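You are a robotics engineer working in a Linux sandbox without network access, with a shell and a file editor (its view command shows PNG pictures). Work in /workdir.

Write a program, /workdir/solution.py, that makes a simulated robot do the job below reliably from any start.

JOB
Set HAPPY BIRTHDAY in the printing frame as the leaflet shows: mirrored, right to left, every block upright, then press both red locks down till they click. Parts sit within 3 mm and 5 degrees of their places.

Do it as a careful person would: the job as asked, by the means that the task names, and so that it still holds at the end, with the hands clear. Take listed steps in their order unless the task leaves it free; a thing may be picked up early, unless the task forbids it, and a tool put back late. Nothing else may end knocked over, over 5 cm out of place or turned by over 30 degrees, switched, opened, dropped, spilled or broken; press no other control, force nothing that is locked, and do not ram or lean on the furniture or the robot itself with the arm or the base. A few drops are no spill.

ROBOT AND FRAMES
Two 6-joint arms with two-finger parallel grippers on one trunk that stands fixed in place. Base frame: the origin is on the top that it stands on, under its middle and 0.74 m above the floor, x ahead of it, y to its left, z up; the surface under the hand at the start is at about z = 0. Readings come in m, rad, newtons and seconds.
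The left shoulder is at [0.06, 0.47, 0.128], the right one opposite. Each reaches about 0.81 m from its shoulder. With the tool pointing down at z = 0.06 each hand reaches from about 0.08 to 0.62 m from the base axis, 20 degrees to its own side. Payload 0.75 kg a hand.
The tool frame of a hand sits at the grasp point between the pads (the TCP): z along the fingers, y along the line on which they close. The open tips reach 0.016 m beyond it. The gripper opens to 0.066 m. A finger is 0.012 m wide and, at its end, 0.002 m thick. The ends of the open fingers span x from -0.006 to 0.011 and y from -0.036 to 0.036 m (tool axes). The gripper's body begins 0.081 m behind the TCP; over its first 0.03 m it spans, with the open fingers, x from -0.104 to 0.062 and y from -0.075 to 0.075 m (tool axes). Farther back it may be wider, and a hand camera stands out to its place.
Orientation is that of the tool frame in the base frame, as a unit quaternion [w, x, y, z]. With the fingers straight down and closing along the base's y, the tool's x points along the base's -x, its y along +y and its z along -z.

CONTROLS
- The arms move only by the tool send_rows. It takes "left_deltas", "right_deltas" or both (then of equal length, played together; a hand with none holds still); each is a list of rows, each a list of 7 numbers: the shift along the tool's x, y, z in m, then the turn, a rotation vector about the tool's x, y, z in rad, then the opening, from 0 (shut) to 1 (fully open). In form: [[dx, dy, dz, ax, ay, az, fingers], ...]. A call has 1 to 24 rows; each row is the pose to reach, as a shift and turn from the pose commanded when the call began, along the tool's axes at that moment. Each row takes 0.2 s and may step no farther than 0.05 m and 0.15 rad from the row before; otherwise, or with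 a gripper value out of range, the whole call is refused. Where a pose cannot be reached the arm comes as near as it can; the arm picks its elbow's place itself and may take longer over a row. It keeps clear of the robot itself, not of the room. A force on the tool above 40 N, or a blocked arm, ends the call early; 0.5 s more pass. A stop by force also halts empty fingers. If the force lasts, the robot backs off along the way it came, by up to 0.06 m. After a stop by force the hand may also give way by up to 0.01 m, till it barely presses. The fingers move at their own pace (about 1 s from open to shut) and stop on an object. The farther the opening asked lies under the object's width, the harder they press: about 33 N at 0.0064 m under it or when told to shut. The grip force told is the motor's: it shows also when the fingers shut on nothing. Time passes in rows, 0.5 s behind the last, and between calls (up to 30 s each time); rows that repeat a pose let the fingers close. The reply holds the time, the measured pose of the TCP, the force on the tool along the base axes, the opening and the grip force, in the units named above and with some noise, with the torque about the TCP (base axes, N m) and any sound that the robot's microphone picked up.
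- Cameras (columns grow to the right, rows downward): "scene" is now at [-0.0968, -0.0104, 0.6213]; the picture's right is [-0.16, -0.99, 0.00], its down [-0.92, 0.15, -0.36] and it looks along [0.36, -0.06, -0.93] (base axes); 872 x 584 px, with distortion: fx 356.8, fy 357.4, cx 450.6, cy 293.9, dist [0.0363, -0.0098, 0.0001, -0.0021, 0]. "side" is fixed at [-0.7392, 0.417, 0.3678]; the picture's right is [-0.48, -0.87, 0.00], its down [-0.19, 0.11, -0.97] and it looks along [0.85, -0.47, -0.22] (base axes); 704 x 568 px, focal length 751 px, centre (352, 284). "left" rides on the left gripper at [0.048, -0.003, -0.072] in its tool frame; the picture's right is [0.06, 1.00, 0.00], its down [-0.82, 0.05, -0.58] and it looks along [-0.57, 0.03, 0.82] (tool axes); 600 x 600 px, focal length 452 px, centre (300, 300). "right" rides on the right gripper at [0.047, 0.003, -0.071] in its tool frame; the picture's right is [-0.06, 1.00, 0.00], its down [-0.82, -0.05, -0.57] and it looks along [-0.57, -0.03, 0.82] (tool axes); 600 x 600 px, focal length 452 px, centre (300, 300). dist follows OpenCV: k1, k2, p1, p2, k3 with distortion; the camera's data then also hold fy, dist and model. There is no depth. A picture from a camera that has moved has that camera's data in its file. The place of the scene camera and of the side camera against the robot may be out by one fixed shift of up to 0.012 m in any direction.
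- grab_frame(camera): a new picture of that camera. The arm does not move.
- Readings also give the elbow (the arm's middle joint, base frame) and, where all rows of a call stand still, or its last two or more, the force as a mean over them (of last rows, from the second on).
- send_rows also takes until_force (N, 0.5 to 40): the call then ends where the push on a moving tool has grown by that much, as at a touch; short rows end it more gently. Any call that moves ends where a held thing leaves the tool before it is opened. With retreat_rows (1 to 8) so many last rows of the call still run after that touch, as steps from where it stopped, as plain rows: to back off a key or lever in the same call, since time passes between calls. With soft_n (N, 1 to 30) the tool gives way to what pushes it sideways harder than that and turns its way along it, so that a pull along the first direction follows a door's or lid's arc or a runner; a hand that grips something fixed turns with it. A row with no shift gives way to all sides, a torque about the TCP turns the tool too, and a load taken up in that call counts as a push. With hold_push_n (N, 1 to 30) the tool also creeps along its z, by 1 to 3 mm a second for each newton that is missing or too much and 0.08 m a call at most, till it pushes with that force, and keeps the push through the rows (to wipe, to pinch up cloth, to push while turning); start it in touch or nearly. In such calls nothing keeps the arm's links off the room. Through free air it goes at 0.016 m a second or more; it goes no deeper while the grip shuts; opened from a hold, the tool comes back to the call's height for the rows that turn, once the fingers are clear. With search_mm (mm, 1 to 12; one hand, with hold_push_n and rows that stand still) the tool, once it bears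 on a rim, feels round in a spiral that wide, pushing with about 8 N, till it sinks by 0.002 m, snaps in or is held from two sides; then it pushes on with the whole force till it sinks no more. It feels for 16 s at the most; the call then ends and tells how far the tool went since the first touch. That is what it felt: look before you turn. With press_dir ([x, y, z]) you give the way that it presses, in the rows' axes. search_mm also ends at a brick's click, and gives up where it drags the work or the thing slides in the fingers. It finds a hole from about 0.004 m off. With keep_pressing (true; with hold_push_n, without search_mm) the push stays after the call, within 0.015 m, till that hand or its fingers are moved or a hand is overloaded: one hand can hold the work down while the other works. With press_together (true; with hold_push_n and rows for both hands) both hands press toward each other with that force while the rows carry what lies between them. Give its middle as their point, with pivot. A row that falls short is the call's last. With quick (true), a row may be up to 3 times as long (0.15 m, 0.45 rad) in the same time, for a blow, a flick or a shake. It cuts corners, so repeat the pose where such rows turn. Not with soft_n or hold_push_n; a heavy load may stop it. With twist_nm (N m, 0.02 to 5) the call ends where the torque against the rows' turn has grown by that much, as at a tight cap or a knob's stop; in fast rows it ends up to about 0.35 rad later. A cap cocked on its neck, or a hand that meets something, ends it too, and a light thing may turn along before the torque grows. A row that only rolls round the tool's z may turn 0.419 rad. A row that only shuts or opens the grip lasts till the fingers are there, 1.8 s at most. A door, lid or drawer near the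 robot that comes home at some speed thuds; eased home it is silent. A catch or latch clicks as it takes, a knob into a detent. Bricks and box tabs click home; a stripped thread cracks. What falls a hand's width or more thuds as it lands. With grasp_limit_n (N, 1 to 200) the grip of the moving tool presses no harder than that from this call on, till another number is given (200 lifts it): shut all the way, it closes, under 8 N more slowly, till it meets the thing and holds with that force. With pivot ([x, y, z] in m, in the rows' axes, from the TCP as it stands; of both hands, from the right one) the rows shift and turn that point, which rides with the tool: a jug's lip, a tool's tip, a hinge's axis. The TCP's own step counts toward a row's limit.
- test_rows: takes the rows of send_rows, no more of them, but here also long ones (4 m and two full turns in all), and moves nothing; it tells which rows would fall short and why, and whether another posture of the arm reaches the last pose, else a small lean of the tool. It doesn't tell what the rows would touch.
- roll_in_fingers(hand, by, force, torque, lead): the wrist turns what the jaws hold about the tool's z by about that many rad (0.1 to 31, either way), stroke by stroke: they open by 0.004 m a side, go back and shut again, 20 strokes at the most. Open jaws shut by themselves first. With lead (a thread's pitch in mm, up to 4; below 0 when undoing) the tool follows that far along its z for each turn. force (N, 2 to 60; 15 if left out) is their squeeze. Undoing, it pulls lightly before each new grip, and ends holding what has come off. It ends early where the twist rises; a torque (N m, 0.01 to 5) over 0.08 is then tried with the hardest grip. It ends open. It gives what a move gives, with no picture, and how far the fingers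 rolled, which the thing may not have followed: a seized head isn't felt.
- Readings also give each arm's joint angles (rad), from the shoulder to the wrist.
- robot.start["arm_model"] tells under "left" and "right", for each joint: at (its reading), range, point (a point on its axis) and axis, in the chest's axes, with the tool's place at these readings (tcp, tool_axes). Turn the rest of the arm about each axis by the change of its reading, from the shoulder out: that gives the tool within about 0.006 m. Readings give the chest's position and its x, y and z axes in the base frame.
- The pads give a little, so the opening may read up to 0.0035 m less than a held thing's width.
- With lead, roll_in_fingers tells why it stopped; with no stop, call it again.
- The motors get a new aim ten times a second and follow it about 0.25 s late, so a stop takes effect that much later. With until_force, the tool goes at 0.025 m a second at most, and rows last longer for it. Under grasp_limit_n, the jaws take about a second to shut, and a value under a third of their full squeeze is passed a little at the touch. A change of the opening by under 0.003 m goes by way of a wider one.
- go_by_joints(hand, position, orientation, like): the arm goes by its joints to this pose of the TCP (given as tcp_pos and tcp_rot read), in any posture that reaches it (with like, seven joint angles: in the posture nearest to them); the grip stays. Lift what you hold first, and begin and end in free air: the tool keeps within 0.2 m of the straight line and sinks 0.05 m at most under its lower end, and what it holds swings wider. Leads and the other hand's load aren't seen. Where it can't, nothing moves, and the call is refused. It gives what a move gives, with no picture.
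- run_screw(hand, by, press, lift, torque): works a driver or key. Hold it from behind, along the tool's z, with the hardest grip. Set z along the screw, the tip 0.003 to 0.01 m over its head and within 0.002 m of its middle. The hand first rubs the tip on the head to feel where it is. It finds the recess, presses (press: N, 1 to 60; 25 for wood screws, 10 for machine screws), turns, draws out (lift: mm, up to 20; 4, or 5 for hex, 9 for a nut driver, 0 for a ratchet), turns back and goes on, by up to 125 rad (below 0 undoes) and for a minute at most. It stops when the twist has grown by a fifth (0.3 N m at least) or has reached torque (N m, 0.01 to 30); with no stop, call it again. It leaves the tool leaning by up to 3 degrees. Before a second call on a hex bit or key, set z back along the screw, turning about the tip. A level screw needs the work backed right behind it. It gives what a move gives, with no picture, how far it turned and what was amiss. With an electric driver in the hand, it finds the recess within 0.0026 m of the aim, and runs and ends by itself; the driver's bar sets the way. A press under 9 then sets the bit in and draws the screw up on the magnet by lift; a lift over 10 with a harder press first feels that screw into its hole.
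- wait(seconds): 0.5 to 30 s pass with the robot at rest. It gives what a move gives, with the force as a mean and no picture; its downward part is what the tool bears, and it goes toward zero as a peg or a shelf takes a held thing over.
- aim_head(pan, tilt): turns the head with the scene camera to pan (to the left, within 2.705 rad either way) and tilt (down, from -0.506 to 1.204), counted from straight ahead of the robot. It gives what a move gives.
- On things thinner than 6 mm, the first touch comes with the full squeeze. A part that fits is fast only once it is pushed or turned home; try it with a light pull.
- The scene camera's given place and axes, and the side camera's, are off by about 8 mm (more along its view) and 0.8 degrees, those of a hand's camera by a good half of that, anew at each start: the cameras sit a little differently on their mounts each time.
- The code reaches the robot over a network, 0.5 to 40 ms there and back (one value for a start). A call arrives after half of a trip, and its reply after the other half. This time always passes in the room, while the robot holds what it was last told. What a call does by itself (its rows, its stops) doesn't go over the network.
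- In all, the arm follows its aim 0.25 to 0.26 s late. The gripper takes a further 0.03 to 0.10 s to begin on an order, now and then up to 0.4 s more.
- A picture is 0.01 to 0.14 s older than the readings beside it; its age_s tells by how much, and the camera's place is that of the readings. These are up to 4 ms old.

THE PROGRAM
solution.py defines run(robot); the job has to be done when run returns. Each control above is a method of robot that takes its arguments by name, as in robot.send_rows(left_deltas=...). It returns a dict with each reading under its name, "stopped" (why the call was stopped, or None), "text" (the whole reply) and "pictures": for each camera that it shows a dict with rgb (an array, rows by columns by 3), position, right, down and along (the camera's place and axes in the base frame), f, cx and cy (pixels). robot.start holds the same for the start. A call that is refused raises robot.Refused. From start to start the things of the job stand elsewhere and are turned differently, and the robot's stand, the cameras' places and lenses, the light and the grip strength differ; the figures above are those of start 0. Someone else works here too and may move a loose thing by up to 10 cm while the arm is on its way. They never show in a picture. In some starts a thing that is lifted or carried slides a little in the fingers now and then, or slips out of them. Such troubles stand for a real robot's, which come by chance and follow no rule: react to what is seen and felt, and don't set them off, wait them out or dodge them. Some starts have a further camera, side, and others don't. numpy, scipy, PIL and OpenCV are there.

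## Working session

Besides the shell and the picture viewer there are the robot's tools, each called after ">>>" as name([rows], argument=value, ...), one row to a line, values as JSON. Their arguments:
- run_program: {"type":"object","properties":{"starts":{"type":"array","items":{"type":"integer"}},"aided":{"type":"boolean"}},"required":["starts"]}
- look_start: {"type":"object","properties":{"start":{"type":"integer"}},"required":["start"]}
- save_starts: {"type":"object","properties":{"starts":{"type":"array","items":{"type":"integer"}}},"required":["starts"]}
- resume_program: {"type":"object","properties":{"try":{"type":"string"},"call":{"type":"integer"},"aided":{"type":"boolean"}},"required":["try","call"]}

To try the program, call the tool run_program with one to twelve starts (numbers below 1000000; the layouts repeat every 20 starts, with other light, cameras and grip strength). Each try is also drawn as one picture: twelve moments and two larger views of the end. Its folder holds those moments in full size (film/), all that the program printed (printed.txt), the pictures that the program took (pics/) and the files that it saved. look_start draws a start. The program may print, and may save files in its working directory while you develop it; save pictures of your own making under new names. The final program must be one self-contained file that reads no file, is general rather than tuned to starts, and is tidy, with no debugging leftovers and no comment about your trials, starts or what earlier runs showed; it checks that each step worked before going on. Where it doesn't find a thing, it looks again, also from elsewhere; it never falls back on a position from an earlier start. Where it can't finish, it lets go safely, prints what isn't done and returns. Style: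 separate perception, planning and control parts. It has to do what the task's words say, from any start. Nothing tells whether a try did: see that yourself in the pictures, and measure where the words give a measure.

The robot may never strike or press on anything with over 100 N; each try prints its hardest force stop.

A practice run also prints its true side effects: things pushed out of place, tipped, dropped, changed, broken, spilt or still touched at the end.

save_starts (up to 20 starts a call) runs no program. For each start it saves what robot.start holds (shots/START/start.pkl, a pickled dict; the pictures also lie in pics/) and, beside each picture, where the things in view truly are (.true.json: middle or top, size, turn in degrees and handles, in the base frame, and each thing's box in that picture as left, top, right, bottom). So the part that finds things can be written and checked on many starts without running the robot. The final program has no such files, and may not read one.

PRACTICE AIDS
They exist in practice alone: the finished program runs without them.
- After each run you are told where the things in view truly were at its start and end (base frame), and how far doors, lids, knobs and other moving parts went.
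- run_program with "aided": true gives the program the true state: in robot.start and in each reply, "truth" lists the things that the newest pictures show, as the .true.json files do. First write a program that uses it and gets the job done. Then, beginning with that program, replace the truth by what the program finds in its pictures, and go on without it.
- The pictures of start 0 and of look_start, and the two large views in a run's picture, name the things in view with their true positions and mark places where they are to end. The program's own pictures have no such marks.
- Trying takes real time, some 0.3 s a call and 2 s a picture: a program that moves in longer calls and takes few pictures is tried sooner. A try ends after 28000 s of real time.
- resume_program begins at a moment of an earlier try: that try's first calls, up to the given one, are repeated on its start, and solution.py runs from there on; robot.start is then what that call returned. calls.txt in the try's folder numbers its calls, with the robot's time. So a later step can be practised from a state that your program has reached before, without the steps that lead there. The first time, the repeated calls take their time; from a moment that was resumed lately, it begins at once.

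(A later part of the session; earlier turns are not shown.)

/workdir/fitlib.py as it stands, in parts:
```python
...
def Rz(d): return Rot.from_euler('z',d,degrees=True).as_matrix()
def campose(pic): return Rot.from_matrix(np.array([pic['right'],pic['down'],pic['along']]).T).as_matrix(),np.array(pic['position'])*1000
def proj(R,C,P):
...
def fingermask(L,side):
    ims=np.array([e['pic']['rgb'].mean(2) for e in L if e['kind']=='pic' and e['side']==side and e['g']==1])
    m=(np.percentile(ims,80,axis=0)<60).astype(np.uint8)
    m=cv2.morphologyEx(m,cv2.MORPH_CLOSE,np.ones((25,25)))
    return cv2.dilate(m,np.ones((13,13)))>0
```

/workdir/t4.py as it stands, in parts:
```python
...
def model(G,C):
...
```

View /workdir/v/a.png

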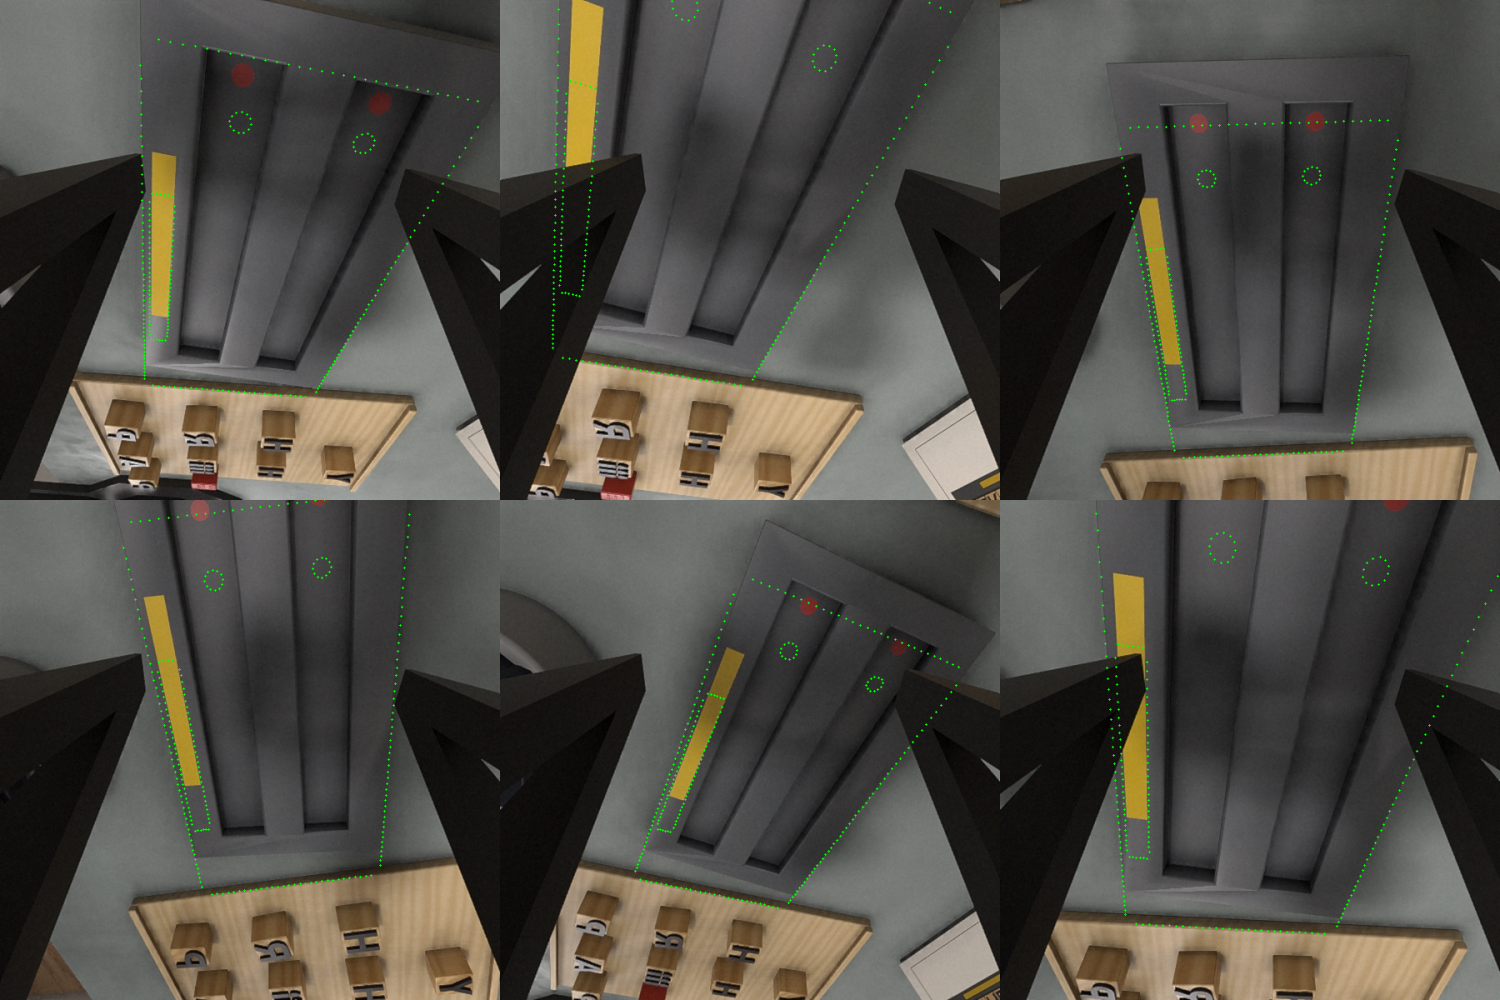

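```bash
cd /workdir; cat > t7.py <<'EOF'
import pickle,json,numpy as np,cv2
from fitlib import *
np.set_printoptions(precision=2,suppress=True,linewidth=200)
def sproj(p,P):
    R,C=campose(p);c=(P-C)@R;x,y=c[...,0]/c[...,2],c[...,1]/c[...,2];k1,k2,p1,p2,k3=p['dist'];r=x*x+y*y;s=1+k1*r+k2*r*r+k3*r**3
    return np.stack([p['f']*(x*s+2*p1*x*y+p2*(r+2*x*x))+p['cx']-.5,p['fy']*(y*s+p1*(r+2*y*y)+2*p2*x*y)+p['cy']-.5],-1)
for i in range(20):
    d=pickle.load(open(f'shots/{i}/start.pkl','rb'));p=d['pictures']['scene'];t=json.load(open(f'shots/{i}/pics/000_scene.true.json'))['things']
    Y,X=np.meshgrid(np.arange(400,-400,-1.),np.arange(350,-50,-1.));uv=sproj(p,np.stack([X,Y,X*0+16],-1)).astype(np.float32)
    o=cv2.remap(p['rgb'],uv[...,0],uv[...,1],cv2.INTER_LINEAR).astype(np.float32)
    tab=np.median(o[60:260,250:550].reshape(-1,3),0)
    tab=np.median(np.r_[o[90:120,300:500].reshape(-1,3),o[270:290,290:330].reshape(-1,3)],0)
    w=o/tab*tab.mean();s=w.sum(2)+15;ye=(w[...,1]-w[...,2])/s;wd=(w[...,0]-w[...,2])/s;rd=(w[...,0]-w[...,1])/s
    f=t[0];c=np.array(f['centre'][:2])*1000;a=Rz(f['yaw']+90)[:2,:2];b=c+a@[-50,0]
    n,lab,st,ce=cv2.connectedComponentsWithStats((cv2.GaussianBlur(ye,(0,0),1)>.2).astype(np.uint8));k=[j for j in range(1,n) if 500<st[j,4]<1600 and 70<st[j,2]<120]
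    ce=np.array([350-ce[k[0],1],400-ce[k[0],0]]);m=lab==k[0]
    def at(q,r=3):return o[int(350-q[0])-r:int(350-q[0])+r,int(400-q[1])-r:int(400-q[1])+r].reshape(-1,3).mean(0)
    def ch(v):v=v/tab*tab.mean();return np.array([v[1]-v[2],v[0]-v[1]])/(v.sum()+15)
    red=np.unravel_index(np.argmax(cv2.GaussianBlur(rd,(0,0),3)),rd.shape)
    print(i,len(k),'err',ce-b,'tab',(tab/tab.mean()),int(tab.mean()),'bar',ch(at(ce)),'frame',ch(at(ce+a@[50,0])),'wood',ch(at([150,265])),ch(at([215,-190])),'red',ch(o[red]),
     'hand', *[ (lambda v:v/v.mean())(np.median(d['pictures'][s]['rgb'][100:300,200:400].reshape(-1,3),0)) for s in('left','right')])
EOF
python3 t7.py
```

```text
Traceback (most recent call last):
  File "/workdir/t7.py", line 16, in <module>
    ce=np.array([350-ce[k[0],1],400-ce[k[0],0]]);m=lab==k[0]
                        ~^^^
IndexError: list index out of range
```

```bash
cd /workdir; sed -i 's/(0,0),1)>.2)/(0,0),1)>.15)/; s/500<st\[j,4\]<1600 and 70<st\[j,2\]<120\]/500<st[j,4]<2000 and 70<st[j,2]<120 and st[j,3]<50]/' t7.py; sed -i 's/^    ce=np.array(\[350-ce/    if not k: print(i,"none",tab,[s for s in st.tolist() if s[4]>300]);continue\n    ce=np.array([350-ce/' t7.py; python3 t7.py
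```

```text
0 1 err [-0.6   0.35] tab [0.89 1.03 1.08] 145 bar [0.21 0.08] frame [-0.01  0.01] wood [0.07 0.06] [0.07 0.07] red [0.01 0.42] hand [1.03 1.01 0.96] [1.02 1.02 0.97]
1 1 err [ 4.07 -3.27] tab [0.95 1.01 1.04] 120 bar [0.22 0.09] frame [-0.01  0.01] wood [0.07 0.07] [0.07 0.07] red [0.01 0.38] hand [0.96 1.01 1.03] [0.96 1.02 1.02]
2 1 err [-11.53   7.03] tab [0.98 1.03 0.99] 135 bar [0.21 0.09] frame [-0.01  0.02] wood [0.07 0.07] [0.07 0.07] red [0.01 0.45] hand [1.   1.02 0.98] [0.98 1.03 0.99]
3 1 err [ 1.29 -4.43] tab [0.99 1.03 0.98] 105 bar [0.22 0.09] frame [-0.01  0.01] wood [0.07 0.07] [0.07 0.07] red [0.01 0.39] hand [1.   1.02 0.98] [0.97 1.03 1.  ]
4 1 err [12.75  4.41] tab [0.97 1.02 1.01] 112 bar [0.21 0.08] frame [-0.01  0.01] wood [0.07 0.07] [0.08 0.07] red [0.02 0.36] hand [0.94 1.02 1.03] [0.98 1.02 1.01]
5 1 err [ 0.99 -3.95] tab [0.98 1.01 1.01] 116 bar [0.21 0.08] frame [-0.01  0.01] wood [0.07 0.06] [0.07 0.07] red [0.02 0.41] hand [1.   1.01 0.99] [0.99 1.02 0.99]
6 1 err [-1.72  5.95] tab [1.   1.04 0.97] 130 bar [0.2  0.06] frame [-0.01  0.01] wood [0.06 0.06] [0.07 0.06] red [0.01 0.35] hand [1.02 1.02 0.95] [1.   1.03 0.97]
7 1 err [21.94 12.86] tab [0.98 0.99 1.03] 79 bar [0.23 0.08] frame [-0.01  0.  ] wood [0.09 0.07] [0.08 0.06] red [0.01 0.39] hand [0.9  1.03 1.07] [1.01 1.01 0.98]
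8 1 err [13.25  3.98] tab [1.01 1.01 0.98] 137 bar [0.22 0.08] frame [-0.01  0.01] wood [0.08 0.07] [0.07 0.07] red [0.01 0.36] hand [1.04 1.01 0.94] [1.02 1.   0.98]
9 1 err [-5.02 -2.5 ] tab [1.04 1.04 0.93] 111 bar [0.22 0.09] frame [-0.01  0.01] wood [0.07 0.07] [0.08 0.07] red [0.05 0.43] hand [1.01 1.01 0.99] [1.04 1.05 0.91]
10 1 err [17.08 -7.69] tab [0.94 0.98 1.08] 88 bar [0.24 0.07] frame [-0. -0.] wood [0.09 0.08] [0.09 0.06] red [0.02 0.42] hand [0.95 1.01 1.04] [0.97 1.01 1.02]
11 1 err [11.9  -7.05] tab [1.05 1.06 0.89] 111 bar [0.22 0.09] frame [-0.01  0.01] wood [0.07 0.06] [0.09 0.08] red [0.01 0.47] hand [1.01 1.04 0.95] [1.03 1.04 0.94]
12 1 err [ 4.61 -6.58] tab [0.99 1.02 0.99] 115 bar [0.23 0.09] frame [-0.01  0.01] wood [0.07 0.07] [0.07 0.07] red [0.01 0.42] hand [1.02 1.01 0.97] [1.   1.02 0.98]
13 1 err [-5.62  0.4 ] tab [1.13 1.02 0.85] 124 bar [0.2  0.07] frame [-0.01  0.01] wood [0.07 0.06] [0.06 0.06] red [0.02 0.42] hand [1.05 1.03 0.91] [1.06 1.04 0.91]
14 1 err [10.96 -4.15] tab [1.02 1.02 0.96] 111 bar [0.2  0.08] frame [-0.02  0.01] wood [0.07 0.07] [0.07 0.07] red [0.01 0.4 ] hand [1.08 1.01 0.92] [1.01 1.02 0.97]
15 1 err [-0.26 -1.17] tab [1.   1.01 0.99] 91 bar [0.23 0.08] frame [-0.01  0.01] wood [0.07 0.08] [0.07 0.06] red [0.01 0.38] hand [1.04 1.   0.96] [1.04 1.01 0.95]
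16 1 err [13.21 -5.86] tab [1.   1.02 0.98] 117 bar [0.21 0.08] frame [-0.01  0.01] wood [0.07 0.07] [0.08 0.08] red [0.02 0.45] hand [0.97 1.02 1.  ] [0.97 1.02 1.01]
17 1 err [ 8.87 -1.3 ] tab [0.97 1.01 1.03] 132 bar [0.22 0.09] frame [-0.01  0.02] wood [0.07 0.07] [0.07 0.07] red [0.   0.45] hand [0.98 1.01 1.01] [0.93 1.01 1.06]
18 1 err [15.07  0.41] tab [1.02 1.01 0.96] 113 bar [0.22 0.09] frame [-0.01  0.01] wood [0.08 0.07] [0.07 0.07] red [0.01 0.38] hand [1.05 1.01 0.94] [1.02 1.02 0.96]
19 1 err [16.56 -5.82] tab [1.   1.01 0.99] 163 bar [0.19 0.03] frame [-0.01  0.01] wood [0.07 0.07] [0.08 0.07] red [0.03 0.4 ] hand [1.09 1.01 0.91] [1.04 1.01 0.95]
```

```bash
mkdir -p /workdir/parts; cd /workdir; cat > parts/a_base.py <<'EOF'
"""Set HAPPY BIRTHDAY in a printing frame, mirrored and right to left, and lock both rows.

Lengths are in millimetres and angles in radians unless a name says otherwise. The file runs from
geometry and models over perception and planning to control and the job itself.
"""
import itertools
from dataclasses import dataclass, replace
from functools import cached_property, lru_cache

import cv2
import numpy as np
from scipy.ndimage import gaussian_filter1d, map_coordinates
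from scipy.optimize import least_squares
from scipy.spatial.transform import Rotation

# ======================================================================================================
# Geometry
# ======================================================================================================

DEG = np.pi / 180
UP = np.array([0.0, 0.0, 1.0])


def vec(*values):
    return np.array(values, float)


def unit(v):
    return v / np.linalg.norm(v, axis=-1, keepdims=True)


def turn(rotvec):
    return Rotation.from_rotvec(rotvec).as_matrix()


def rotvec_of(matrix):
    return Rotation.from_matrix(matrix).as_rotvec()


def wrap(angle, period=2 * np.pi):
    return (angle + period / 2) % period - period / 2


@dataclass(frozen=True)
class Pose:
    """A rigid placement: x_outer = R x_inner + p."""
    R: np.ndarray
    p: np.ndarray

    @staticmethod
    def at(x=0.0, y=0.0, z=0.0, yaw=0.0):
        return Pose(turn(yaw * UP), vec(x, y, z))

    @staticmethod
    def from_step(step):
        """From six numbers: a shift, then a rotation vector."""
        return Pose(turn(step[3:]), np.array(step[:3], float))

    def __matmul__(self, other):
        return Pose(self.R @ other.R, self.R @ other.p + self.p)

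    def __call__(self, points):
        return np.asarray(points, float) @ self.R.T + self.p

    @property
    def inv(self):
        return Pose(self.R.T, -self.R.T @ self.p)

    @property
    def step(self):
        return np.r_[self.p, rotvec_of(self.R)]

    @property
    def yaw(self):
        return np.arctan2(self.R[1, 0] - self.R[0, 1], self.R[0, 0] + self.R[1, 1])

    @property
    def tilt(self):
        return np.arccos(np.clip(self.R[2, 2], -1, 1))

    def shifted(self, shift):
        return Pose(self.R, self.p + shift)

    def levelled(self):
        return Pose.at(*self.p, self.yaw)

    def error_to(self, other):
        """Shift and rotation vector, in the outer axes, that lead to the other pose."""
        return np.r_[other.p - self.p, rotvec_of(other.R @ self.R.T)]

    def toward(self, other, share):
        error = self.error_to(other) * share
        return Pose(turn(error[3:]) @ self.R, self.p + error[:3])


def box_corners(low, high):
    return np.array(list(itertools.product(*zip(low, high))), float)

EOF
cat > parts/c_view.py <<'EOF'

# ======================================================================================================
# Perception: pictures and the fitting of edge models
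# ======================================================================================================

LIGHT, WOOD, YELLOW, RED, GREEN = range(5)
LEAST_CONTRAST = vec(0.015, 0.012, 0.02, 0.025, 0.003)


def camera_pose(picture):
    axes = np.array([picture["right"], picture["down"], picture["along"]]).T
    return Pose(Rotation.from_matrix(axes).as_matrix(), 1000 * np.array(picture["position"]))


class View:
    """A picture, balanced so that the table is grey, with the pose of its camera."""

    def __init__(self, picture, pose=None, white=(1.0, 1.0, 1.0)):
        self.rgb = picture["rgb"].astype(np.float32) / np.float32(white)
        self.pose = camera_pose(picture) if pose is None else pose
        self.focal = vec(picture["f"], picture.get("fy", picture["f"]))
        self.centre = vec(picture["cx"], picture["cy"]) - 0.5
        self.distortion = picture.get("dist")
        self.hidden = np.zeros(self.rgb.shape[:2], np.uint8)

    @cached_property
    def features(self):
        """Log brightness and four colour measures that shadows leave unchanged."""
        r, g, b = cv2.split(self.rgb)
        total = r + g + b + 15
        return [np.log(total), (r - b) / total, (g - b) / total, (r - g) / total, (g - (r + b) / 2) / total]

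    def project(self, points):
        local = self.pose.inv(points)
        flat = local[..., :2] / np.maximum(local[..., 2:], 1.0)
        if self.distortion is not None:
            k1, k2, p1, p2, k3 = self.distortion
            x, y = flat[..., 0], flat[..., 1]
            r2 = np.minimum(x * x + y * y, 3.0)
            gain = 1 + k1 * r2 + k2 * r2 ** 2 + k3 * r2 ** 3
            flat = np.stack([x * gain + 2 * p1 * x * y + p2 * (r2 + 2 * x * x),
                             y * gain + 2 * p2 * x * y + p1 * (r2 + 2 * y * y)], -1)
        return flat * self.focal + self.centre

    def shows(self, pixels, hidden=None, margin=4):
        hidden = self.hidden if hidden is None else hidden
        size = vec(*hidden.shape[::-1])
        inside = ((pixels >= margin) & (pixels < size - margin - 1)).all(-1)
        cols, rows = np.moveaxis(np.clip(pixels, 0, size - 1).astype(int), -1, 0)
        return inside & (hidden[rows, cols] == 0)

    def hiding(self, solids, grow=4):
        """The hidden pixels together with the outlines of some convex solids."""
        hidden = self.hidden.copy()
        for corners in solids:
            hull = cv2.convexHull(np.clip(self.project(corners), -5000, 5000).astype(np.int32))
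            cv2.fillConvexPoly(hidden, hull, 1)
            cv2.polylines(hidden, [hull], True, 1, 2 * grow + 1)
        return hidden

    def sample(self, image, points, hidden=None):
        """Values of an image at a 2-D array of world points, and which of them are in sight."""
        pixels = np.clip(self.project(points), -5000, 5000).astype(np.float32)
        values = cv2.remap(image, pixels, None, cv2.INTER_LINEAR, borderMode=cv2.BORDER_REPLICATE)
        return values, self.shows(pixels, hidden, margin=0)


class Edges:
    """Points on the edges of a model, each with the colour measure that changes across it.

    A sign of +1 says that the measure rises toward the outer side, -1 that it falls, 0 either.
    """

    def __init__(self):
        self.rows = []

    def add(self, points, along, outward, feature, sign, weight=1.0):
        points = np.atleast_2d(points)
        columns = [points, along, outward, [feature, sign, weight]]
        self.rows.append(np.hstack([np.broadcast_to(c, points.shape) for c in columns]))

    def line(self, start, end, outward, feature, sign, spacing, weight=1.0, inset=1.0):
        start, end = np.array(start, float), np.array(end, float)
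        length = np.linalg.norm(end - start)
        count = max(1, round((length - 2 * inset) / spacing))
        steps = inset + (np.arange(count) + 0.5) / count * (length - 2 * inset)
        along = (end - start) / length
        self.add(start + steps[:, None] * along, along, outward, feature, sign, weight)

    @property
    def table(self):
        return np.vstack(self.rows) if self.rows else np.zeros((0, 12))


@dataclass
class Fit:
    pose: Pose
    seen: np.ndarray         # edge points in sight, counted by colour measure
    matched: np.ndarray      # of those, the ones that lie on an edge of the picture
    information: np.ndarray  # about a step of the pose in its own axes

    def support(self, *features):
        features = list(features) or slice(None)
        return self.matched[features].sum() / max(self.seen[features].sum(), 1)


def edge_profiles(view, table, pose, reach, hidden):
    """For the edge points in sight: their rows, pixels, normals and the contrast along those normals."""
    pixels = view.project(pose(table[:, 0:3]))
    visible = view.shows(pixels, hidden)
    table, pixels = table[visible], pixels[visible]
    along = unit(view.project(pose(table[:, 0:3] + 0.1 * table[:, 3:6])) - pixels)
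    normals = np.stack([along[:, 1], -along[:, 0]], 1)
    outward = view.project(pose(table[:, 0:3] + 0.1 * table[:, 6:9])) - pixels
    normals *= np.where((outward * normals).sum(1) < 0, -1, 1)[:, None]
    offsets = np.arange(-reach - 3, reach + 3.1, 0.5)
    grid = (pixels[:, None, None] + offsets[:, None, None] * normals[:, None, None]
            + np.arange(-2, 3)[:, None] * along[:, None, None])
    values = np.zeros(grid.shape[:2])
    for feature in np.unique(table[:, 9]).astype(int):
        own = table[:, 9] == feature
        values[own] = map_coordinates(view.features[feature], [grid[own, ..., 1], grid[own, ..., 0]],
                                      order=1, mode="nearest").mean(2) / LEAST_CONTRAST[feature]
    slope = 2 * gaussian_filter1d(values, 1.6, axis=1, order=1)[:, 5:-5]
    contrast = np.where(table[:, 10:11] == 0, abs(slope), slope * table[:, 10:11])
    return table, pixels, normals, offsets[5:-5], contrast


def find_edges(view, table, pose, reach, hidden):
    """As edge_profiles, but with the offset of the best edge on each normal (nan if there is none)."""
    table, pixels, normals, offsets, contrast = edge_profiles(view, table, pose, reach, hidden)
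    before, here, after = contrast[:, :-2], contrast[:, 1:-1], contrast[:, 2:]
    peaks = np.where((here >= before) & (here > after) & (here > 1), here, 0)
    best = np.argmax(peaks * np.exp(-0.5 * (offsets[1:-1] / reach) ** 2), 1)
    a, b, c, peak = (x[np.arange(len(table)), best] for x in (before, here, after, peaks))
    found = offsets[1:-1][best] + 0.25 * (a - c) / np.minimum(a - 2 * b + c, -1e-9)
    return table, pixels, normals, np.where(peak > 0, found, np.nan)


def fit_edges(view, model, pose, spread, reaches, hidden=None, expected=None):
    """Move a model until its edges lie on those of the picture.

    model(eye, reach) gives the edges that a camera at eye (in the model's axes) can rely on. spread
    says how far the pose may lie from the expected one: a shift and a turn in the model's own axes.
    """
    expected = pose if expected is None else expected
    prior = np.diag(np.asarray(spread, float) ** -2)
    nudges = [Pose.from_step(step) for step in 1e-4 * np.eye(6)]
    for reach in reaches:
        table = model(pose.inv(view.pose.p), reach).table
        table, pixels, normals, found = find_edges(view, table, pose, reach, hidden)
        have = ~np.isnan(found)
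        points, normals, weight = table[have, :3], normals[have], table[have, 11]
        targets = (pixels[have] * normals).sum(1) + found[have]

        def misses(trial):
            return (view.project(trial(points)) * normals).sum(1) - targets

        for scale in np.maximum(reach * vec(0.8, 0.4, 0.25, 0.15, 0.12), 0.5):
            miss = misses(pose)
            jacobian = np.stack([(misses(pose @ nudge) - miss) * 1e4 for nudge in nudges], 1)
            weighted = jacobian.T * weight / (1 + (miss / scale) ** 2) ** 2 / max(1.0, scale) ** 2
            information = weighted @ jacobian
            pull = weighted @ miss + prior @ (expected.inv @ pose).step
            pose = pose @ Pose.from_step(-np.linalg.solve(information + prior, pull))
    features = table[:, 9].astype(int)
    matched = features[have][abs(misses(pose)) < 1.2]
    return Fit(pose, np.bincount(features, minlength=5), np.bincount(matched, minlength=5), information)

EOF
cat > t8.py <<'EOF'
import pickle,sys
for f in('a_base','c_view'):exec(open(f'parts/{f}.py').read())
np.set_printoptions(precision=2,suppress=True,linewidth=200)
import fitlib
G=dict(ox=58.,oy=105.,top=16.,bx0=-55.,bx1=-45.,by=50.,bz=17.,dy=80.5,dx=24.,dr=4.,dz=8.3,cx=24.,cw=13.,cl=89.,cz=15.,fz=8.)
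def fmodel(eye,reach,G=G,ids=None):
    e=Edges()
    def mark(n):
        if ids is not None: ids.extend([n]*(len(e.table)-len(ids)))
    def rect(x0,x1,y0,y1,z):
        return [((x1,y0,z),(x1,y1,z),vec(1,0,0)),((x0,y0,z),(x0,y1,z),vec(-1,0,0)),((x0,y1,z),(x1,y1,z),vec(0,1,0)),((x0,y0,z),(x1,y0,z),vec(0,-1,0))]
    def wid(a,b,o,h): # apparent width in px of a wall facing o
        m=(np.array(a)+b)/2;d=eye-m;near=np.clip(eye,np.minimum(a,b),np.maximum(a,b))
        return 451*h*(d@o)/max(d[2],1)/np.linalg.norm(eye-near)
    for k,(a,b,o) in enumerate(rect(G['bx0'],G['bx1'],-G['by'],G['by'],G['bz'])):
        e.line(a,b,o,YELLOW if reach>4 else LIGHT,-1,3 if k<2 else 1.2,2);mark('bar%d'%k)
    an=np.arange(12)*np.pi/6;o=np.c_[np.cos(an),np.sin(an),0*an]
    for s in(1,-1):e.add(vec(s*G['dx'],G['dy'],G['dz'])+G['dr']*o,np.cross(UP,o),o,RED,-1,2);mark('dot')
    if reach>9:return e
    for k,(a,b,o) in enumerate(rect(-G['ox'],G['ox'],-G['oy'],G['oy'],G['top'])):
        w=wid(a,b,o,16)
        if w<-1:e.line(a,b,o,LIGHT,0,4);mark('outL%d'%k);e.line(a,b,o,GREEN,1,4,.5);mark('outG%d'%k)
        elif w>4:e.line(a,b,o,LIGHT,-1,4);mark('outS%d'%k)
    if reach>4:return e
    for s in(1,-1):
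        x=s*G['cx']
        for k,((a,b,o),(a2,b2,_)) in enumerate(zip(rect(x-G['cw'],x+G['cw'],-G['cl'],G['cl'],G['cz']),rect(x-G['cw'],x+G['cw'],-G['cl'],G['cl'],G['fz']))):
            w=wid(a,b,-o,7)
            if w>3.5:e.line(a,b,o,LIGHT,1,4,.5);mark('rim%d'%k);e.line(a2,b2,o,LIGHT,-1,4,.5);mark('floor%d'%k)
            elif w<-1:e.line(a,b,o,LIGHT,1,4,.01);mark('occ%d'%k)
    return e
def whiteof(L,side):
    im=[e for e in L if e['kind']=='pic' and e['side']==side][0]['pic']['rgb'];v=np.median(im[80:200,250:350].reshape(-1,3),0);return v/v.mean()
if __name__=='__main__':
  out=[]
  for run,(fx,fy,fa) in (('003_start0',(161,1,-1)),('003_start3',(156,1,-7))):
    L=pickle.load(open(f'runs/{run}/log.pkl','rb'))
    for side in('left','right'):
        mask=fitlib.fingermask(L,side).astype(np.uint8);wh=whiteof(L,side);F0=Pose.at(fx,fy,0,fa*DEG)
        es=[e for e in L[1:] if e['kind']=='pic' and e['side']==side and e['tag'].startswith('frame')]
        corr=None
        for e in [es[8 if side=='left' else 5]]+es:
            v=View(e['pic'],white=wh);v.hidden=mask
            if corr is None:f=fit_edges(v,fmodel,F0,[8,8,5,.04,.04,.05],(45,30,15,8,6,3,2))
            else:
                c=Pose(corr[0]@v.pose.R,v.pose.p+corr[1]);f=fit_edges(v,fmodel,v.pose@c.inv@F0,[3,3,3,.02,.02,.02],(15,8,6,3,2))
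            c=F0@f.pose.inv@v.pose
            if corr is None:corr=(c.R@v.pose.R.T,c.p-v.pose.p);print(run,side,corr[1],rotvec_of(corr[0])/DEG,wh);continue
            d=v.pose.error_to(c)
            if abs(d[:3]-corr[1]).max()>1.5 or f.support()<.6:print('  ',d[:3],d[3:]/DEG,f.seen,f.matched)
            out.append(dict(run=run,side=side,e=e,wh=wh,mask=mask,pose=f.pose))
  # joint refinement of the geometry
  free=['top','bx0','bx1','by','bz','dy','dx','dr','dz','cx','cw','cl','cz','fz','oy'];G['top']=16.;free.remove('top')
  for it in range(3):
    H=np.eye(len(free))*1.;g=np.zeros(len(free));stats={}
    for o in out:
        v=View(o['e']['pic'],white=o['wh']);v.hidden=o['mask']
        o['pose']=pose=fit_edges(v,fmodel,o['pose'],[3,3,3,.02,.02,.02],(3,2)).pose;eye=pose.inv(v.pose.p);ids=[]
        T=fmodel(eye,2,G,ids).table;vis=v.shows(v.project(pose(T[:,:3])))
        t,px,n,fd=find_edges(v,T,pose,2,None);ok=~np.isnan(fd);ids=np.array(ids)[vis]
        for k,x in zip(ids,fd):stats.setdefault(k,[]).append(x)
        pr=lambda P,ps:(v.project(ps(P[vis][ok]))*n[ok]).sum(1);b=pr(T[:,:3],pose)
        Jp=np.stack([(pr(T[:,:3],pose@Pose.from_step(s))-b)*1e4 for s in 1e-4*np.eye(6)],1)
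        Jg=[]
        for k in free:
            T2=fmodel(eye,2,{**G,k:G[k]+1e-5}).table;Jg.append((pr(T2[:,:3],pose)-b)*1e5 if len(T2)==len(T) else b*0)
        Jg=np.stack(Jg,1);w=t[ok,11]/(1+(fd[ok]/.7)**2)
        A=(Jp.T*w)@Jp+np.diag(np.array([3,3,3,.02,.02,.02])**-2);B=(Jp.T*w)@Jg;Ai=np.linalg.inv(A)
        H+=(Jg.T*w)@Jg-B.T@Ai@B;g+=(Jg.T*w)@fd[ok]-B.T@Ai@((Jp.T*w)@fd[ok])
    for k,d in zip(free,np.linalg.solve(H,g)):G[k]+=d
    print({k:round(float(x),2) for k,x in G.items()})
  for k in sorted(stats):x=np.array(stats[k]);print(k,len(x),'found %.2f med %.2f mad %.2f'%(np.mean(~np.isnan(x)),np.nanmedian(x),np.nanmedian(abs(x-np.nanmedian(x)))),end=' | ')
  pickle.dump(out,open('frameviews3.pkl','wb'))
EOF
time python3 t8.py
```

```text
003_start0 left [2.87 5.2  0.85] [-0.15  1.43  2.82] [1.03 1.01 0.96]
   [ 1.06  5.55 -0.18] [-0.34  1.59  3.07] [371   0   0  24  83] [229   0   0   5  62]
   [2.39 5.1  0.29] [-0.15  2.    3.06] [486   0   0  24 122] [282   0   0   6  83]
   [1.5  5.29 1.89] [0.11 1.65 3.01] [375   0   0   6  91] [185   0   0   1  61]
   [2.42 4.98 1.29] [0.07 1.49 2.98] [281   0   0   0  74] [138   0   0   0  46]
   [ 3.87 11.52  1.81] [-1.14  1.92  2.1 ] [308   0   0   0  86] [145   0   0   0  47]
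   [3.96 4.98 1.23] [0.02 1.35 2.84] [308   0   0  24  99] [172   0   0   5  74]
   [2.63 6.41 1.1 ] [-0.27  1.56  2.48] [294   0   0   0  82] [171   0   0   0  54]
   [ 2.47  4.99 -0.04] [-0.2   1.96  3.07] [397   0   0  24  90] [194   0   0   4  65]
   [1.12 5.57 0.55] [-0.12  1.64  2.87] [484   0   0  24 120] [245   0   0  12  94]
   [2.65 5.43 0.47] [-0.15  1.63  2.97] [445   0   0  17  99] [228   0   0   3  77]
   [2.03 4.83 1.65] [0.07 1.52 3.08] [436   0   0  18 101] [205   0   0   3  67]
   [2.69 5.23 0.52] [-0.16  1.62  2.96] [403   0   0  17  99] [208   0   0   4  75]
   [2.43 5.46 0.02] [-0.3   1.59  3.  ] [403   0   0  17  99] [231   0   0   9  68]
   [2.73 5.13 0.69] [-0.13  1.63  2.97] [460   0   0  24 105] [237   0   0   5  80]
   [2.72 5.26 0.52] [-0.13  1.67  2.91] [441   0   0   6  99] [219   0   0   1  61]
   [2.82 5.25 0.67] [-0.16  1.67  2.92] [445   0   0  13  99] [224   0   0   2  76]
   [2.67 5.41 0.57] [-0.15  1.63  2.91] [458   0   0  21 104] [230   0   0   5  76]
   [2.72 5.25 0.51] [-0.15  1.69  2.93] [445   0   0  13  99] [225   0   0   2  81]
   [2.82 5.06 0.77] [-0.14  1.65  2.95] [454   0   0  18 102] [230   0   0   4  68]
003_start0 right [-1.31 -5.52  0.36] [-0.72 -1.03 -1.05] [1.01 1.01 0.97]
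   [-1.38 -5.4  -2.22] [-0.52 -1.05 -1.01] [293   0   0  24  62] [137   0   0  14  46]
   [-1.29 -5.04 -0.48] [-0.78 -0.52 -1.03] [326   0   0  16  91] [178   0   0   7  64]
   [ 0.35 -6.22 -0.57] [-0.59 -1.01 -0.91] [369   0   0  24  84] [191   0   0  12  59]
   [ 0.7  -6.14  0.85] [-0.64 -0.91 -1.01] [442   0   0  24 104] [276   0   0  11  70]
   [-0.8  -5.79 -0.23] [-0.59 -0.78 -1.08] [303   0   0  24  81] [172   0   0  12  53]
   [-1.02 -5.6   0.23] [-0.71 -1.08 -1.02] [424   0   0  24  99] [226   0   0  11  61]
   [-0.79 -5.8   0.15] [-0.74 -0.91 -1.01] [409   0   0  24  99] [201   0   0   8  71]
   [-0.85 -5.63 -0.13] [-0.69 -1.02 -1.  ] [440   0   0  24 100] [260   0   0  10  62]
   [-1.22 -5.51 -0.01] [-0.68 -1.08 -1.05] [444   0   0  24 103] [253   0   0  11  68]
   [-1.15 -5.58 -0.17] [-0.72 -1.05 -1.05] [442   0   0  24 101] [258   0   0  12  59]
   [-1.13 -5.68 -0.08] [-0.69 -1.02 -1.03] [431   0   0  24 100] [243   0   0  11  66]
   [-1.13 -5.46  0.06] [-0.67 -1.06 -1.03] [439   0   0  24 101] [253   0   0  11  67]
003_start3 left [-2.59 -3.07  2.12] [ 0.16  2.63 -2.54] [0.99 1.02 0.98]
   [-1.03 -3.36  3.11] [ 0.09  1.93 -2.36] [350   0   0  24  80] [219   0   0   6  45]
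   [-1.17 -3.2   3.96] [ 0.28  1.84 -2.36] [365   0   0  24 108] [251   0   0   4  71]
   [-0.6  -3.78  4.58] [ 0.32  2.4  -2.46] [327   0   0   0  84] [173   0   0   0  46]
   [-2.54 -1.63  2.68] [-0.03  1.72 -2.56] [276   0   0   0  69] [155   0   0   0  47]
   [2.93 0.78 2.69] [-1.27  3.6  -3.29] [277   0   0   0  80] [126   0   0   0  46]
   [-3.6  -2.32  1.57] [ 0.21  2.19 -2.66] [284   0   0  20 103] [148   0   0   4  63]
   [-0.78 -3.07  2.89] [-0.03  2.34 -2.97] [250   0   0   0  73] [147   0   0   0  50]
   [-0.72 -2.07  3.83] [-0.03  1.79 -2.82] [166   0   0   0  52] [94  0  0  0 33]
   [-2.53 -3.08  2.13] [ 0.16  2.65 -2.55] [445   0   0  24 120] [227   0   0   8  83]
   [-3.34 -2.7   2.53] [ 0.44  2.27 -2.83] [340   0   0  11 114] [207   0   0   4  66]
   [-1.   -4.16  3.28] [ 0.28  1.7  -2.4 ] [302   0   0  24  84] [169   0   0   4  59]
   [ 1.1  -2.42  2.57] [-0.1  3.1 -3.3] [214   0   0   0  70] [148   0   0   0  44]
   [ 0.46 -3.33  3.27] [-0.09  3.14 -2.98] [271   0   0   0  86] [190   0   0   0  54]
   [-1.74 -3.91  3.16] [ 0.33  2.21 -2.43] [370   0   0   4  89] [206   0   0   1  64]
   [-2.27 -3.43  3.04] [ 0.21  2.22 -2.49] [397   0   0   7  91] [208   0   0   1  58]
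   [-1.76 -3.01  3.  ] [ 0.17  2.21 -2.48] [367   0   0   0  90] [198   0   0   0  56]
   [-1.68 -3.9   3.9 ] [ 0.04  2.2  -2.44] [370   0   0   2  91] [208   0   0   1  58]
   [-1.95 -3.28  2.89] [ 0.15  2.17 -2.44] [373   0   0   4  91] [220   0   0   1  54]
003_start3 right [-6.38 -1.76 -0.61] [ 1.14 -0.99  2.21] [0.97 1.02 1.  ]
   [-7.15 -1.91  4.16] [ 0.13 -0.92  1.86] [266   0   0  14  56] [120   0   0   8  22]
   [-7.43 -0.74 -0.86] [ 1.05 -1.24  2.29] [376   0   0  24  94] [177   0   0  12  68]
   [-3.69 -1.49 -0.35] [ 1.13 -1.15  2.27] [323   0   0  12  77] [159   0   0   6  47]
   [-4.5  -1.41  0.26] [ 1.24 -0.83  2.34] [449   0   0  24  86] [227   0   0  11  61]
   [-4.3  -0.14  0.48] [ 0.77 -0.8   2.25] [237   0   0  24  96] [186   0   0  15  66]
   [-4.57 -0.85 -0.13] [ 0.84 -1.16  2.2 ] [298   0   0  24  99] [206   0   0  13  77]
   [-6.   -1.76 -0.75] [ 1.09 -1.09  2.29] [421   0   0  24  93] [218   0   0   9  61]
   [-6.83 -1.31 -0.33] [ 1.02 -1.13  2.26] [366   0   0  24  94] [190   0   0   9  57]
   [-5.8  -1.56 -0.58] [ 1.13 -1.1   2.26] [427   0   0  24  92] [227   0   0   8  48]
   [-6.62 -1.32 -0.89] [ 1.14 -1.18  2.33] [427   0   0  24  92] [233   0   0   8  57]
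   [-5.92 -1.53 -0.65] [ 1.12 -1.09  2.24] [408   0   0  24  90] [223   0   0   9  53]
   [-5.87 -1.52 -0.51] [ 1.13 -1.15  2.28] [437   0   0  24  97] [230   0   0   8  66]
   [-6.03 -1.96 -0.87] [ 1.07 -1.15  2.25] [434   0   0  24  95] [223   0   0   8  58]
   [-5.81 -1.7  -0.59] [ 1.14 -1.06  2.23] [438   0   0  24  97] [228   0   0   9  59]
   [-6.19 -1.65 -0.71] [ 1.1  -1.17  2.27] [425   0   0  24  96] [224   0   0   9  64]
   [-6.11 -1.28 -0.75] [ 1.2  -1.11  2.26] [429   0   0  24  94] [215   0   0   9  58]
{'ox': 58.0, 'oy': 105.01, 'top': 16.0, 'bx0': -54.54, 'bx1': -45.05, 'by': 50.09, 'bz': 16.7, 'dy': 80.74, 'dx': 24.82, 'dr': 3.86, 'dz': 7.58, 'cx': 24.1, 'cw': 12.95, 'cl': 88.77, 'cz': 15.12, 'fz': 7.98}
{'ox': 58.0, 'oy': 105.02, 'top': 16.0, 'bx0': -54.34, 'bx1': -45.07, 'by': 50.18, 'bz': 16.53, 'dy': 80.82, 'dx': 25.0, 'dr': 3.9, 'dz': 7.4, 'cx': 24.2, 'cw': 12.96, 'cl': 88.62, 'cz': 15.2, 'fz': 7.98}
{'ox': 58.0, 'oy': 105.01, 'top': 16.0, 'bx0': -54.26, 'bx1': -45.02, 'by': 50.21, 'bz': 16.47, 'dy': 80.83, 'dx': 25.03, 'dr': 3.91, 'dz': 7.36, 'cx': 24.32, 'cw': 13.05, 'cl': 88.62, 'cz': 15.19, 'fz': 7.9}
bar0 2408 found 1.00 med 0.02 mad 0.10 | bar1 2033 found 1.00 med -0.08 mad 0.08 | bar2 460 found 1.00 med 0.02 mad 0.06 | bar3 482 found 1.00 med 0.02 mad 0.06 | dot 1642 found 1.00 med -0.05 mad 0.12 | floor0 3380 found 0.96 med 1.23 mad 0.25 | floor1 2818 found 0.91 med 0.97 mad 0.47 | floor2 564 found 0.99 med -0.37 mad 0.18 | floor3 562 found 1.00 med -0.41 mad 0.22 | occ0 2286 found 0.96 med -0.14 mad 0.36 | occ1 3222 found 0.95 med -0.10 mad 0.75 | occ2 131 found 0.57 med 1.42 mad 0.34 | occ3 112 found 0.50 med 1.14 mad 0.33 | outG0 3382 found 0.76 med -0.53 mad 0.45 | outG1 3108 found 0.76 med -0.03 mad 0.38 | outG2 1284 found 0.83 med -0.28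 mad 0.40 | outG3 1340 found 0.84 med -0.09 mad 0.37 | outL0 3382 found 0.99 med -0.02 mad 0.10 | outL1 3108 found 1.00 med 0.31 mad 0.28 | outL2 1284 found 0.98 med 0.07 mad 0.08 | outL3 1340 found 0.95 med 0.03 mad 0.10 | outS2 139 found 1.00 med -0.04 mad 0.08 | outS3 196 found 0.99 med 0.03 mad 0.13 | rim0 3340 found 0.82 med 1.16 mad 0.83 | rim1 2790 found 0.64 med 1.70 mad 0.46 | rim2 563 found 0.96 med 1.24 mad 0.38 | rim3 560 found 0.98 med 0.45 mad 0.35 | 
real	0m38.731s
user	0m28.586s
sys	0m1.727s
```

```bash
cd /workdir; cat > t9.py <<'EOF'
from t8 import *
out=pickle.load(open('frameviews3.pkl','rb'))
G.update(bx0=-54.2,bx1=-45,by=50.1,bz=16.4,dy=80.8,dx=25,dz=7.4)
rows=[];rows2=[]
for o in out:
    v=View(o['e']['pic'],white=o['wh']);v.hidden=o['mask']
    f=fit_edges(v,lambda e,r:fmodel(e,5 if r>2.5 else 5),o['pose'],[3,3,3,.02,.02,.02],(3,2));pose=f.pose;eye=pose.inv(v.pose.p)
    if f.seen[RED]<20:continue
    yc=np.clip(eye[1]-np.sign(eye[1])*45,-55,55)
    X,Y=np.meshgrid(np.arange(-62,62,.08),np.arange(yc-12,yc+12,.5));val,ok=v.sample(v.features[0],pose(np.stack([X,Y,X*0+16],-1)))
    r=np.where(ok.any(0),(val*ok).sum(0)/np.maximum(ok.sum(0),1),np.nan);rows.append((eye[0],eye[2],r-np.nanmedian(r)))
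    s=np.sign(eye[1])
    for sg in(1,-1):
      Y,X=np.meshgrid(sg*np.arange(70,110,.08),np.r_[np.arange(14,19,.5),np.arange(-19,-14,.5)]);val,ok=v.sample(v.features[0],pose(np.stack([X,Y,X*0+16],-1)))
      if ok.mean()>.4:r=(val*ok).sum(0)/np.maximum(ok.sum(0),1);rows2.append((sg,sg*eye[1],eye[2],r-np.nanmedian(r)))
rows.sort(key=lambda r:r[0]);rows=rows[::max(1,len(rows)//18)]
def strip(r,txt):
    im=np.repeat(np.nan_to_num(np.clip(150+r*260,0,255))[None],20,0).astype(np.uint8);im=cv2.cvtColor(im,cv2.COLOR_GRAY2BGR);cv2.putText(im,txt,(2,13),0,.4,(0,0,255));return im
def ruler(x0,n):
    im=np.full((24,n,3),255,np.uint8)
    for x in range(x0,x0+125):
        c=int((x-x0)/.08);cv2.line(im,(c,0),(c,10 if x%5==0 else 5),(0,0,0))
        if x%5==0:cv2.putText(im,str(x),(c-10,21),0,.4,(0,0,255))
    return im
A=np.vstack([ruler(-62,1550)]+[strip(r,'%.0f %.0f'%(x,z)) for x,z,r in rows]+[ruler(-62,1550)])
B=[]
for sg in(1,-1):
    rr=sorted([r for r in rows2 if r[0]==sg],key=lambda r:r[1]);rr=[rr[i] for i in np.linspace(0,len(rr)-1,14).astype(int)]
    B.append(np.vstack([ruler(70,500)]+[strip(r,'%d %.0f %.0f'%(s,x,z)) for s,x,z,r in rr]+[ruler(70,500)]))
B=np.hstack([B[0],np.zeros((len(B[0]),550,3),np.uint8),B[1]])
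cv2.imwrite('v/a.png',np.vstack([A,B]))
EOF
python3 t9.py
```

```text
(no output)
```

View /workdir/v/a.png

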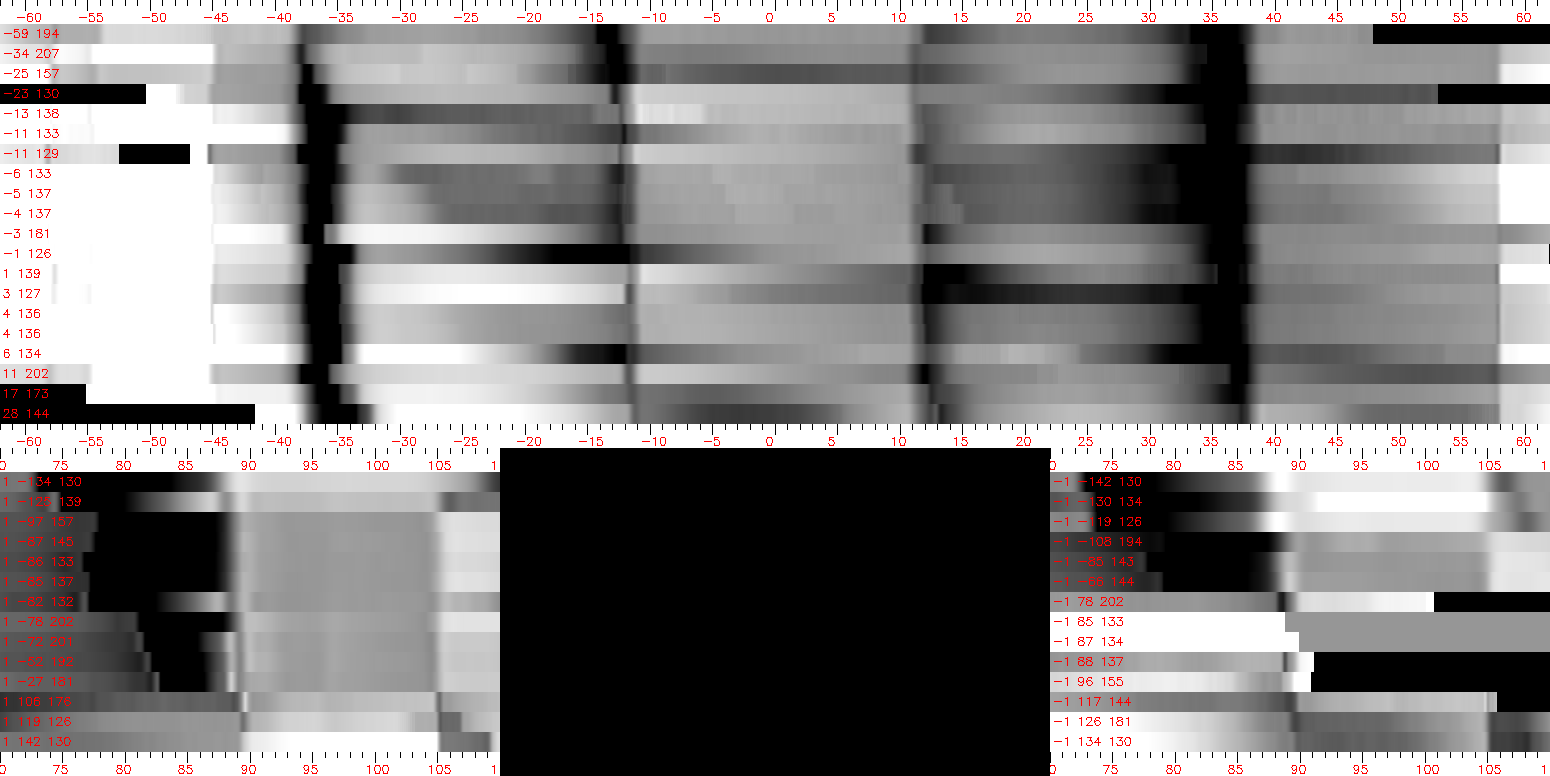

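```bash
cd /workdir; sed -i "s/^G=dict(.*/G=dict(ox=58.,oy=105.,top=16.,bx0=-55.,bx1=-45.,by=50.,bz=16.6,dy=81.,dx=25.,dr=4.,dz=8.,cx=25.,cw=13.,cl=89.,cz=15.,fz=8.)/" t8.py; python3 t8.py | tail -12
cat > t10.py <<'EOF'
import pickle
for f in('a_base','c_view'):exec(open(f'parts/{f}.py').read())
im=pickle.load(open('runs/003_start3/log.pkl','rb'))
es=[e for e in im if e['kind']=='pic' and e['tag']=='fing' and e['side']=='right']
g=lambda x:(255*np.clip(x/130.,0,1)**0.6).astype(np.uint8)[...,::-1]
a=np.hstack([cv2.resize(g(e['pic']['rgb']),(400,400),interpolation=cv2.INTER_AREA) for e in es]);x=es[0]['pic']['rgb']
z=lambda x:cv2.resize(g(x),None,fx=5,fy=5,interpolation=cv2.INTER_CUBIC)
cv2.imwrite('v/a.png',np.vstack([a,np.hstack([z(x[200:320,40:200]),z(x[200:320,400:560])])]))
print([e['r']['right_gripper_width'] for e in es])
EOF
python3 t10.py
```

```text
   [-1.1  -1.5   3.56] [-0.23  1.62 -2.78] [128   0   0   0  52] [91  0  0  0 35]
   [-0.39 -3.8   3.45] [ 0.28  1.92 -2.42] [298   0   0  24  84] [219   0   0  24  60]
   [-0.75 -4.3   4.34] [ 0.38  2.58 -2.68] [424   0   0  24  69] [364   0   0  24  43]
   [ 1.45 -2.26  2.62] [-0.14  3.19 -3.36] [214   0   0   0  70] [144   0   0   0  46]
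   [ 0.54 -2.89  3.28] [-0.19  3.13 -2.99] [271   0   0   0  86] [182   0   0   0  56]
003_start3 right [-6.68 -1.91 -0.9 ] [ 1.19 -1.15  2.25] [0.97 1.02 1.  ]
   [-4.06 -1.63 -0.69] [ 1.23 -1.39  2.33] [323   0   0  12  77] [215   0   0   6  48]
   [-4.68 -1.58 -0.22] [ 1.32 -0.99  2.41] [448   0   0  24  87] [331   0   0  12  63]
{'ox': 58.0, 'oy': 105.02, 'top': 16.0, 'bx0': -54.36, 'bx1': -44.98, 'by': 50.18, 'bz': 16.48, 'dy': 80.87, 'dx': 25.03, 'dr': 3.93, 'dz': 7.48, 'cx': 24.99, 'cw': 12.93, 'cl': 88.94, 'cz': 15.21, 'fz': 7.45}
{'ox': 58.0, 'oy': 105.02, 'top': 16.0, 'bx0': -54.25, 'bx1': -44.99, 'by': 50.22, 'bz': 16.45, 'dy': 80.84, 'dx': 25.04, 'dr': 3.92, 'dz': 7.36, 'cx': 24.97, 'cw': 12.86, 'cl': 88.83, 'cz': 15.5, 'fz': 7.47}
{'ox': 58.0, 'oy': 105.01, 'top': 16.0, 'bx0': -54.22, 'bx1': -44.98, 'by': 50.22, 'bz': 16.45, 'dy': 80.83, 'dx': 25.03, 'dr': 3.92, 'dz': 7.35, 'cx': 24.96, 'cw': 12.8, 'cl': 88.74, 'cz': 15.69, 'fz': 7.53}
bar0 2407 found 1.00 med 0.01 mad 0.09 | bar1 2034 found 1.00 med -0.02 mad 0.08 | bar2 460 found 1.00 med -0.00 mad 0.06 | bar3 482 found 1.00 med 0.00 mad 0.06 | dot 1640 found 1.00 med -0.08 mad 0.12 | floor0 3370 found 0.98 med 0.04 mad 0.21 | floor1 2877 found 0.86 med -0.57 mad 0.31 | floor2 561 found 1.00 med 0.12 mad 0.15 | floor3 561 found 1.00 med 0.05 mad 0.16 | occ0 2399 found 0.48 med 1.01 mad 0.50 | occ1 3233 found 0.66 med 1.09 mad 0.46 | occ2 131 found 0.62 med 0.97 mad 0.35 | occ3 113 found 0.51 med 0.73 mad 0.21 | outG0 3379 found 0.76 med -0.53 mad 0.44 | outG1 3107 found 0.76 med -0.30 mad 0.33 | outG2 1284 found 0.83 med -0.33 mad 0.42 | outG3 1340 found 0.83 med -0.12 mad 0.37 | outL0 3379 found 1.00 med -0.02 mad 0.11 | outL1 3107 found 1.00 med 0.15 mad 0.18 | outL2 1284 found 0.98 med 0.03 mad 0.08 | outL3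 1340 found 0.95 med 0.00 mad 0.09 | outS2 139 found 1.00 med -0.03 mad 0.10 | outS3 196 found 0.99 med 0.02 mad 0.11 | rim0 3328 found 0.94 med 0.17 mad 0.39 | rim1 2851 found 0.99 med 0.13 mad 0.28 | rim2 562 found 0.99 med 0.40 mad 0.44 | rim3 558 found 0.99 med -0.49 mad 0.37 | [0.0659, 0.0461, 0.025, 0.0099]
```

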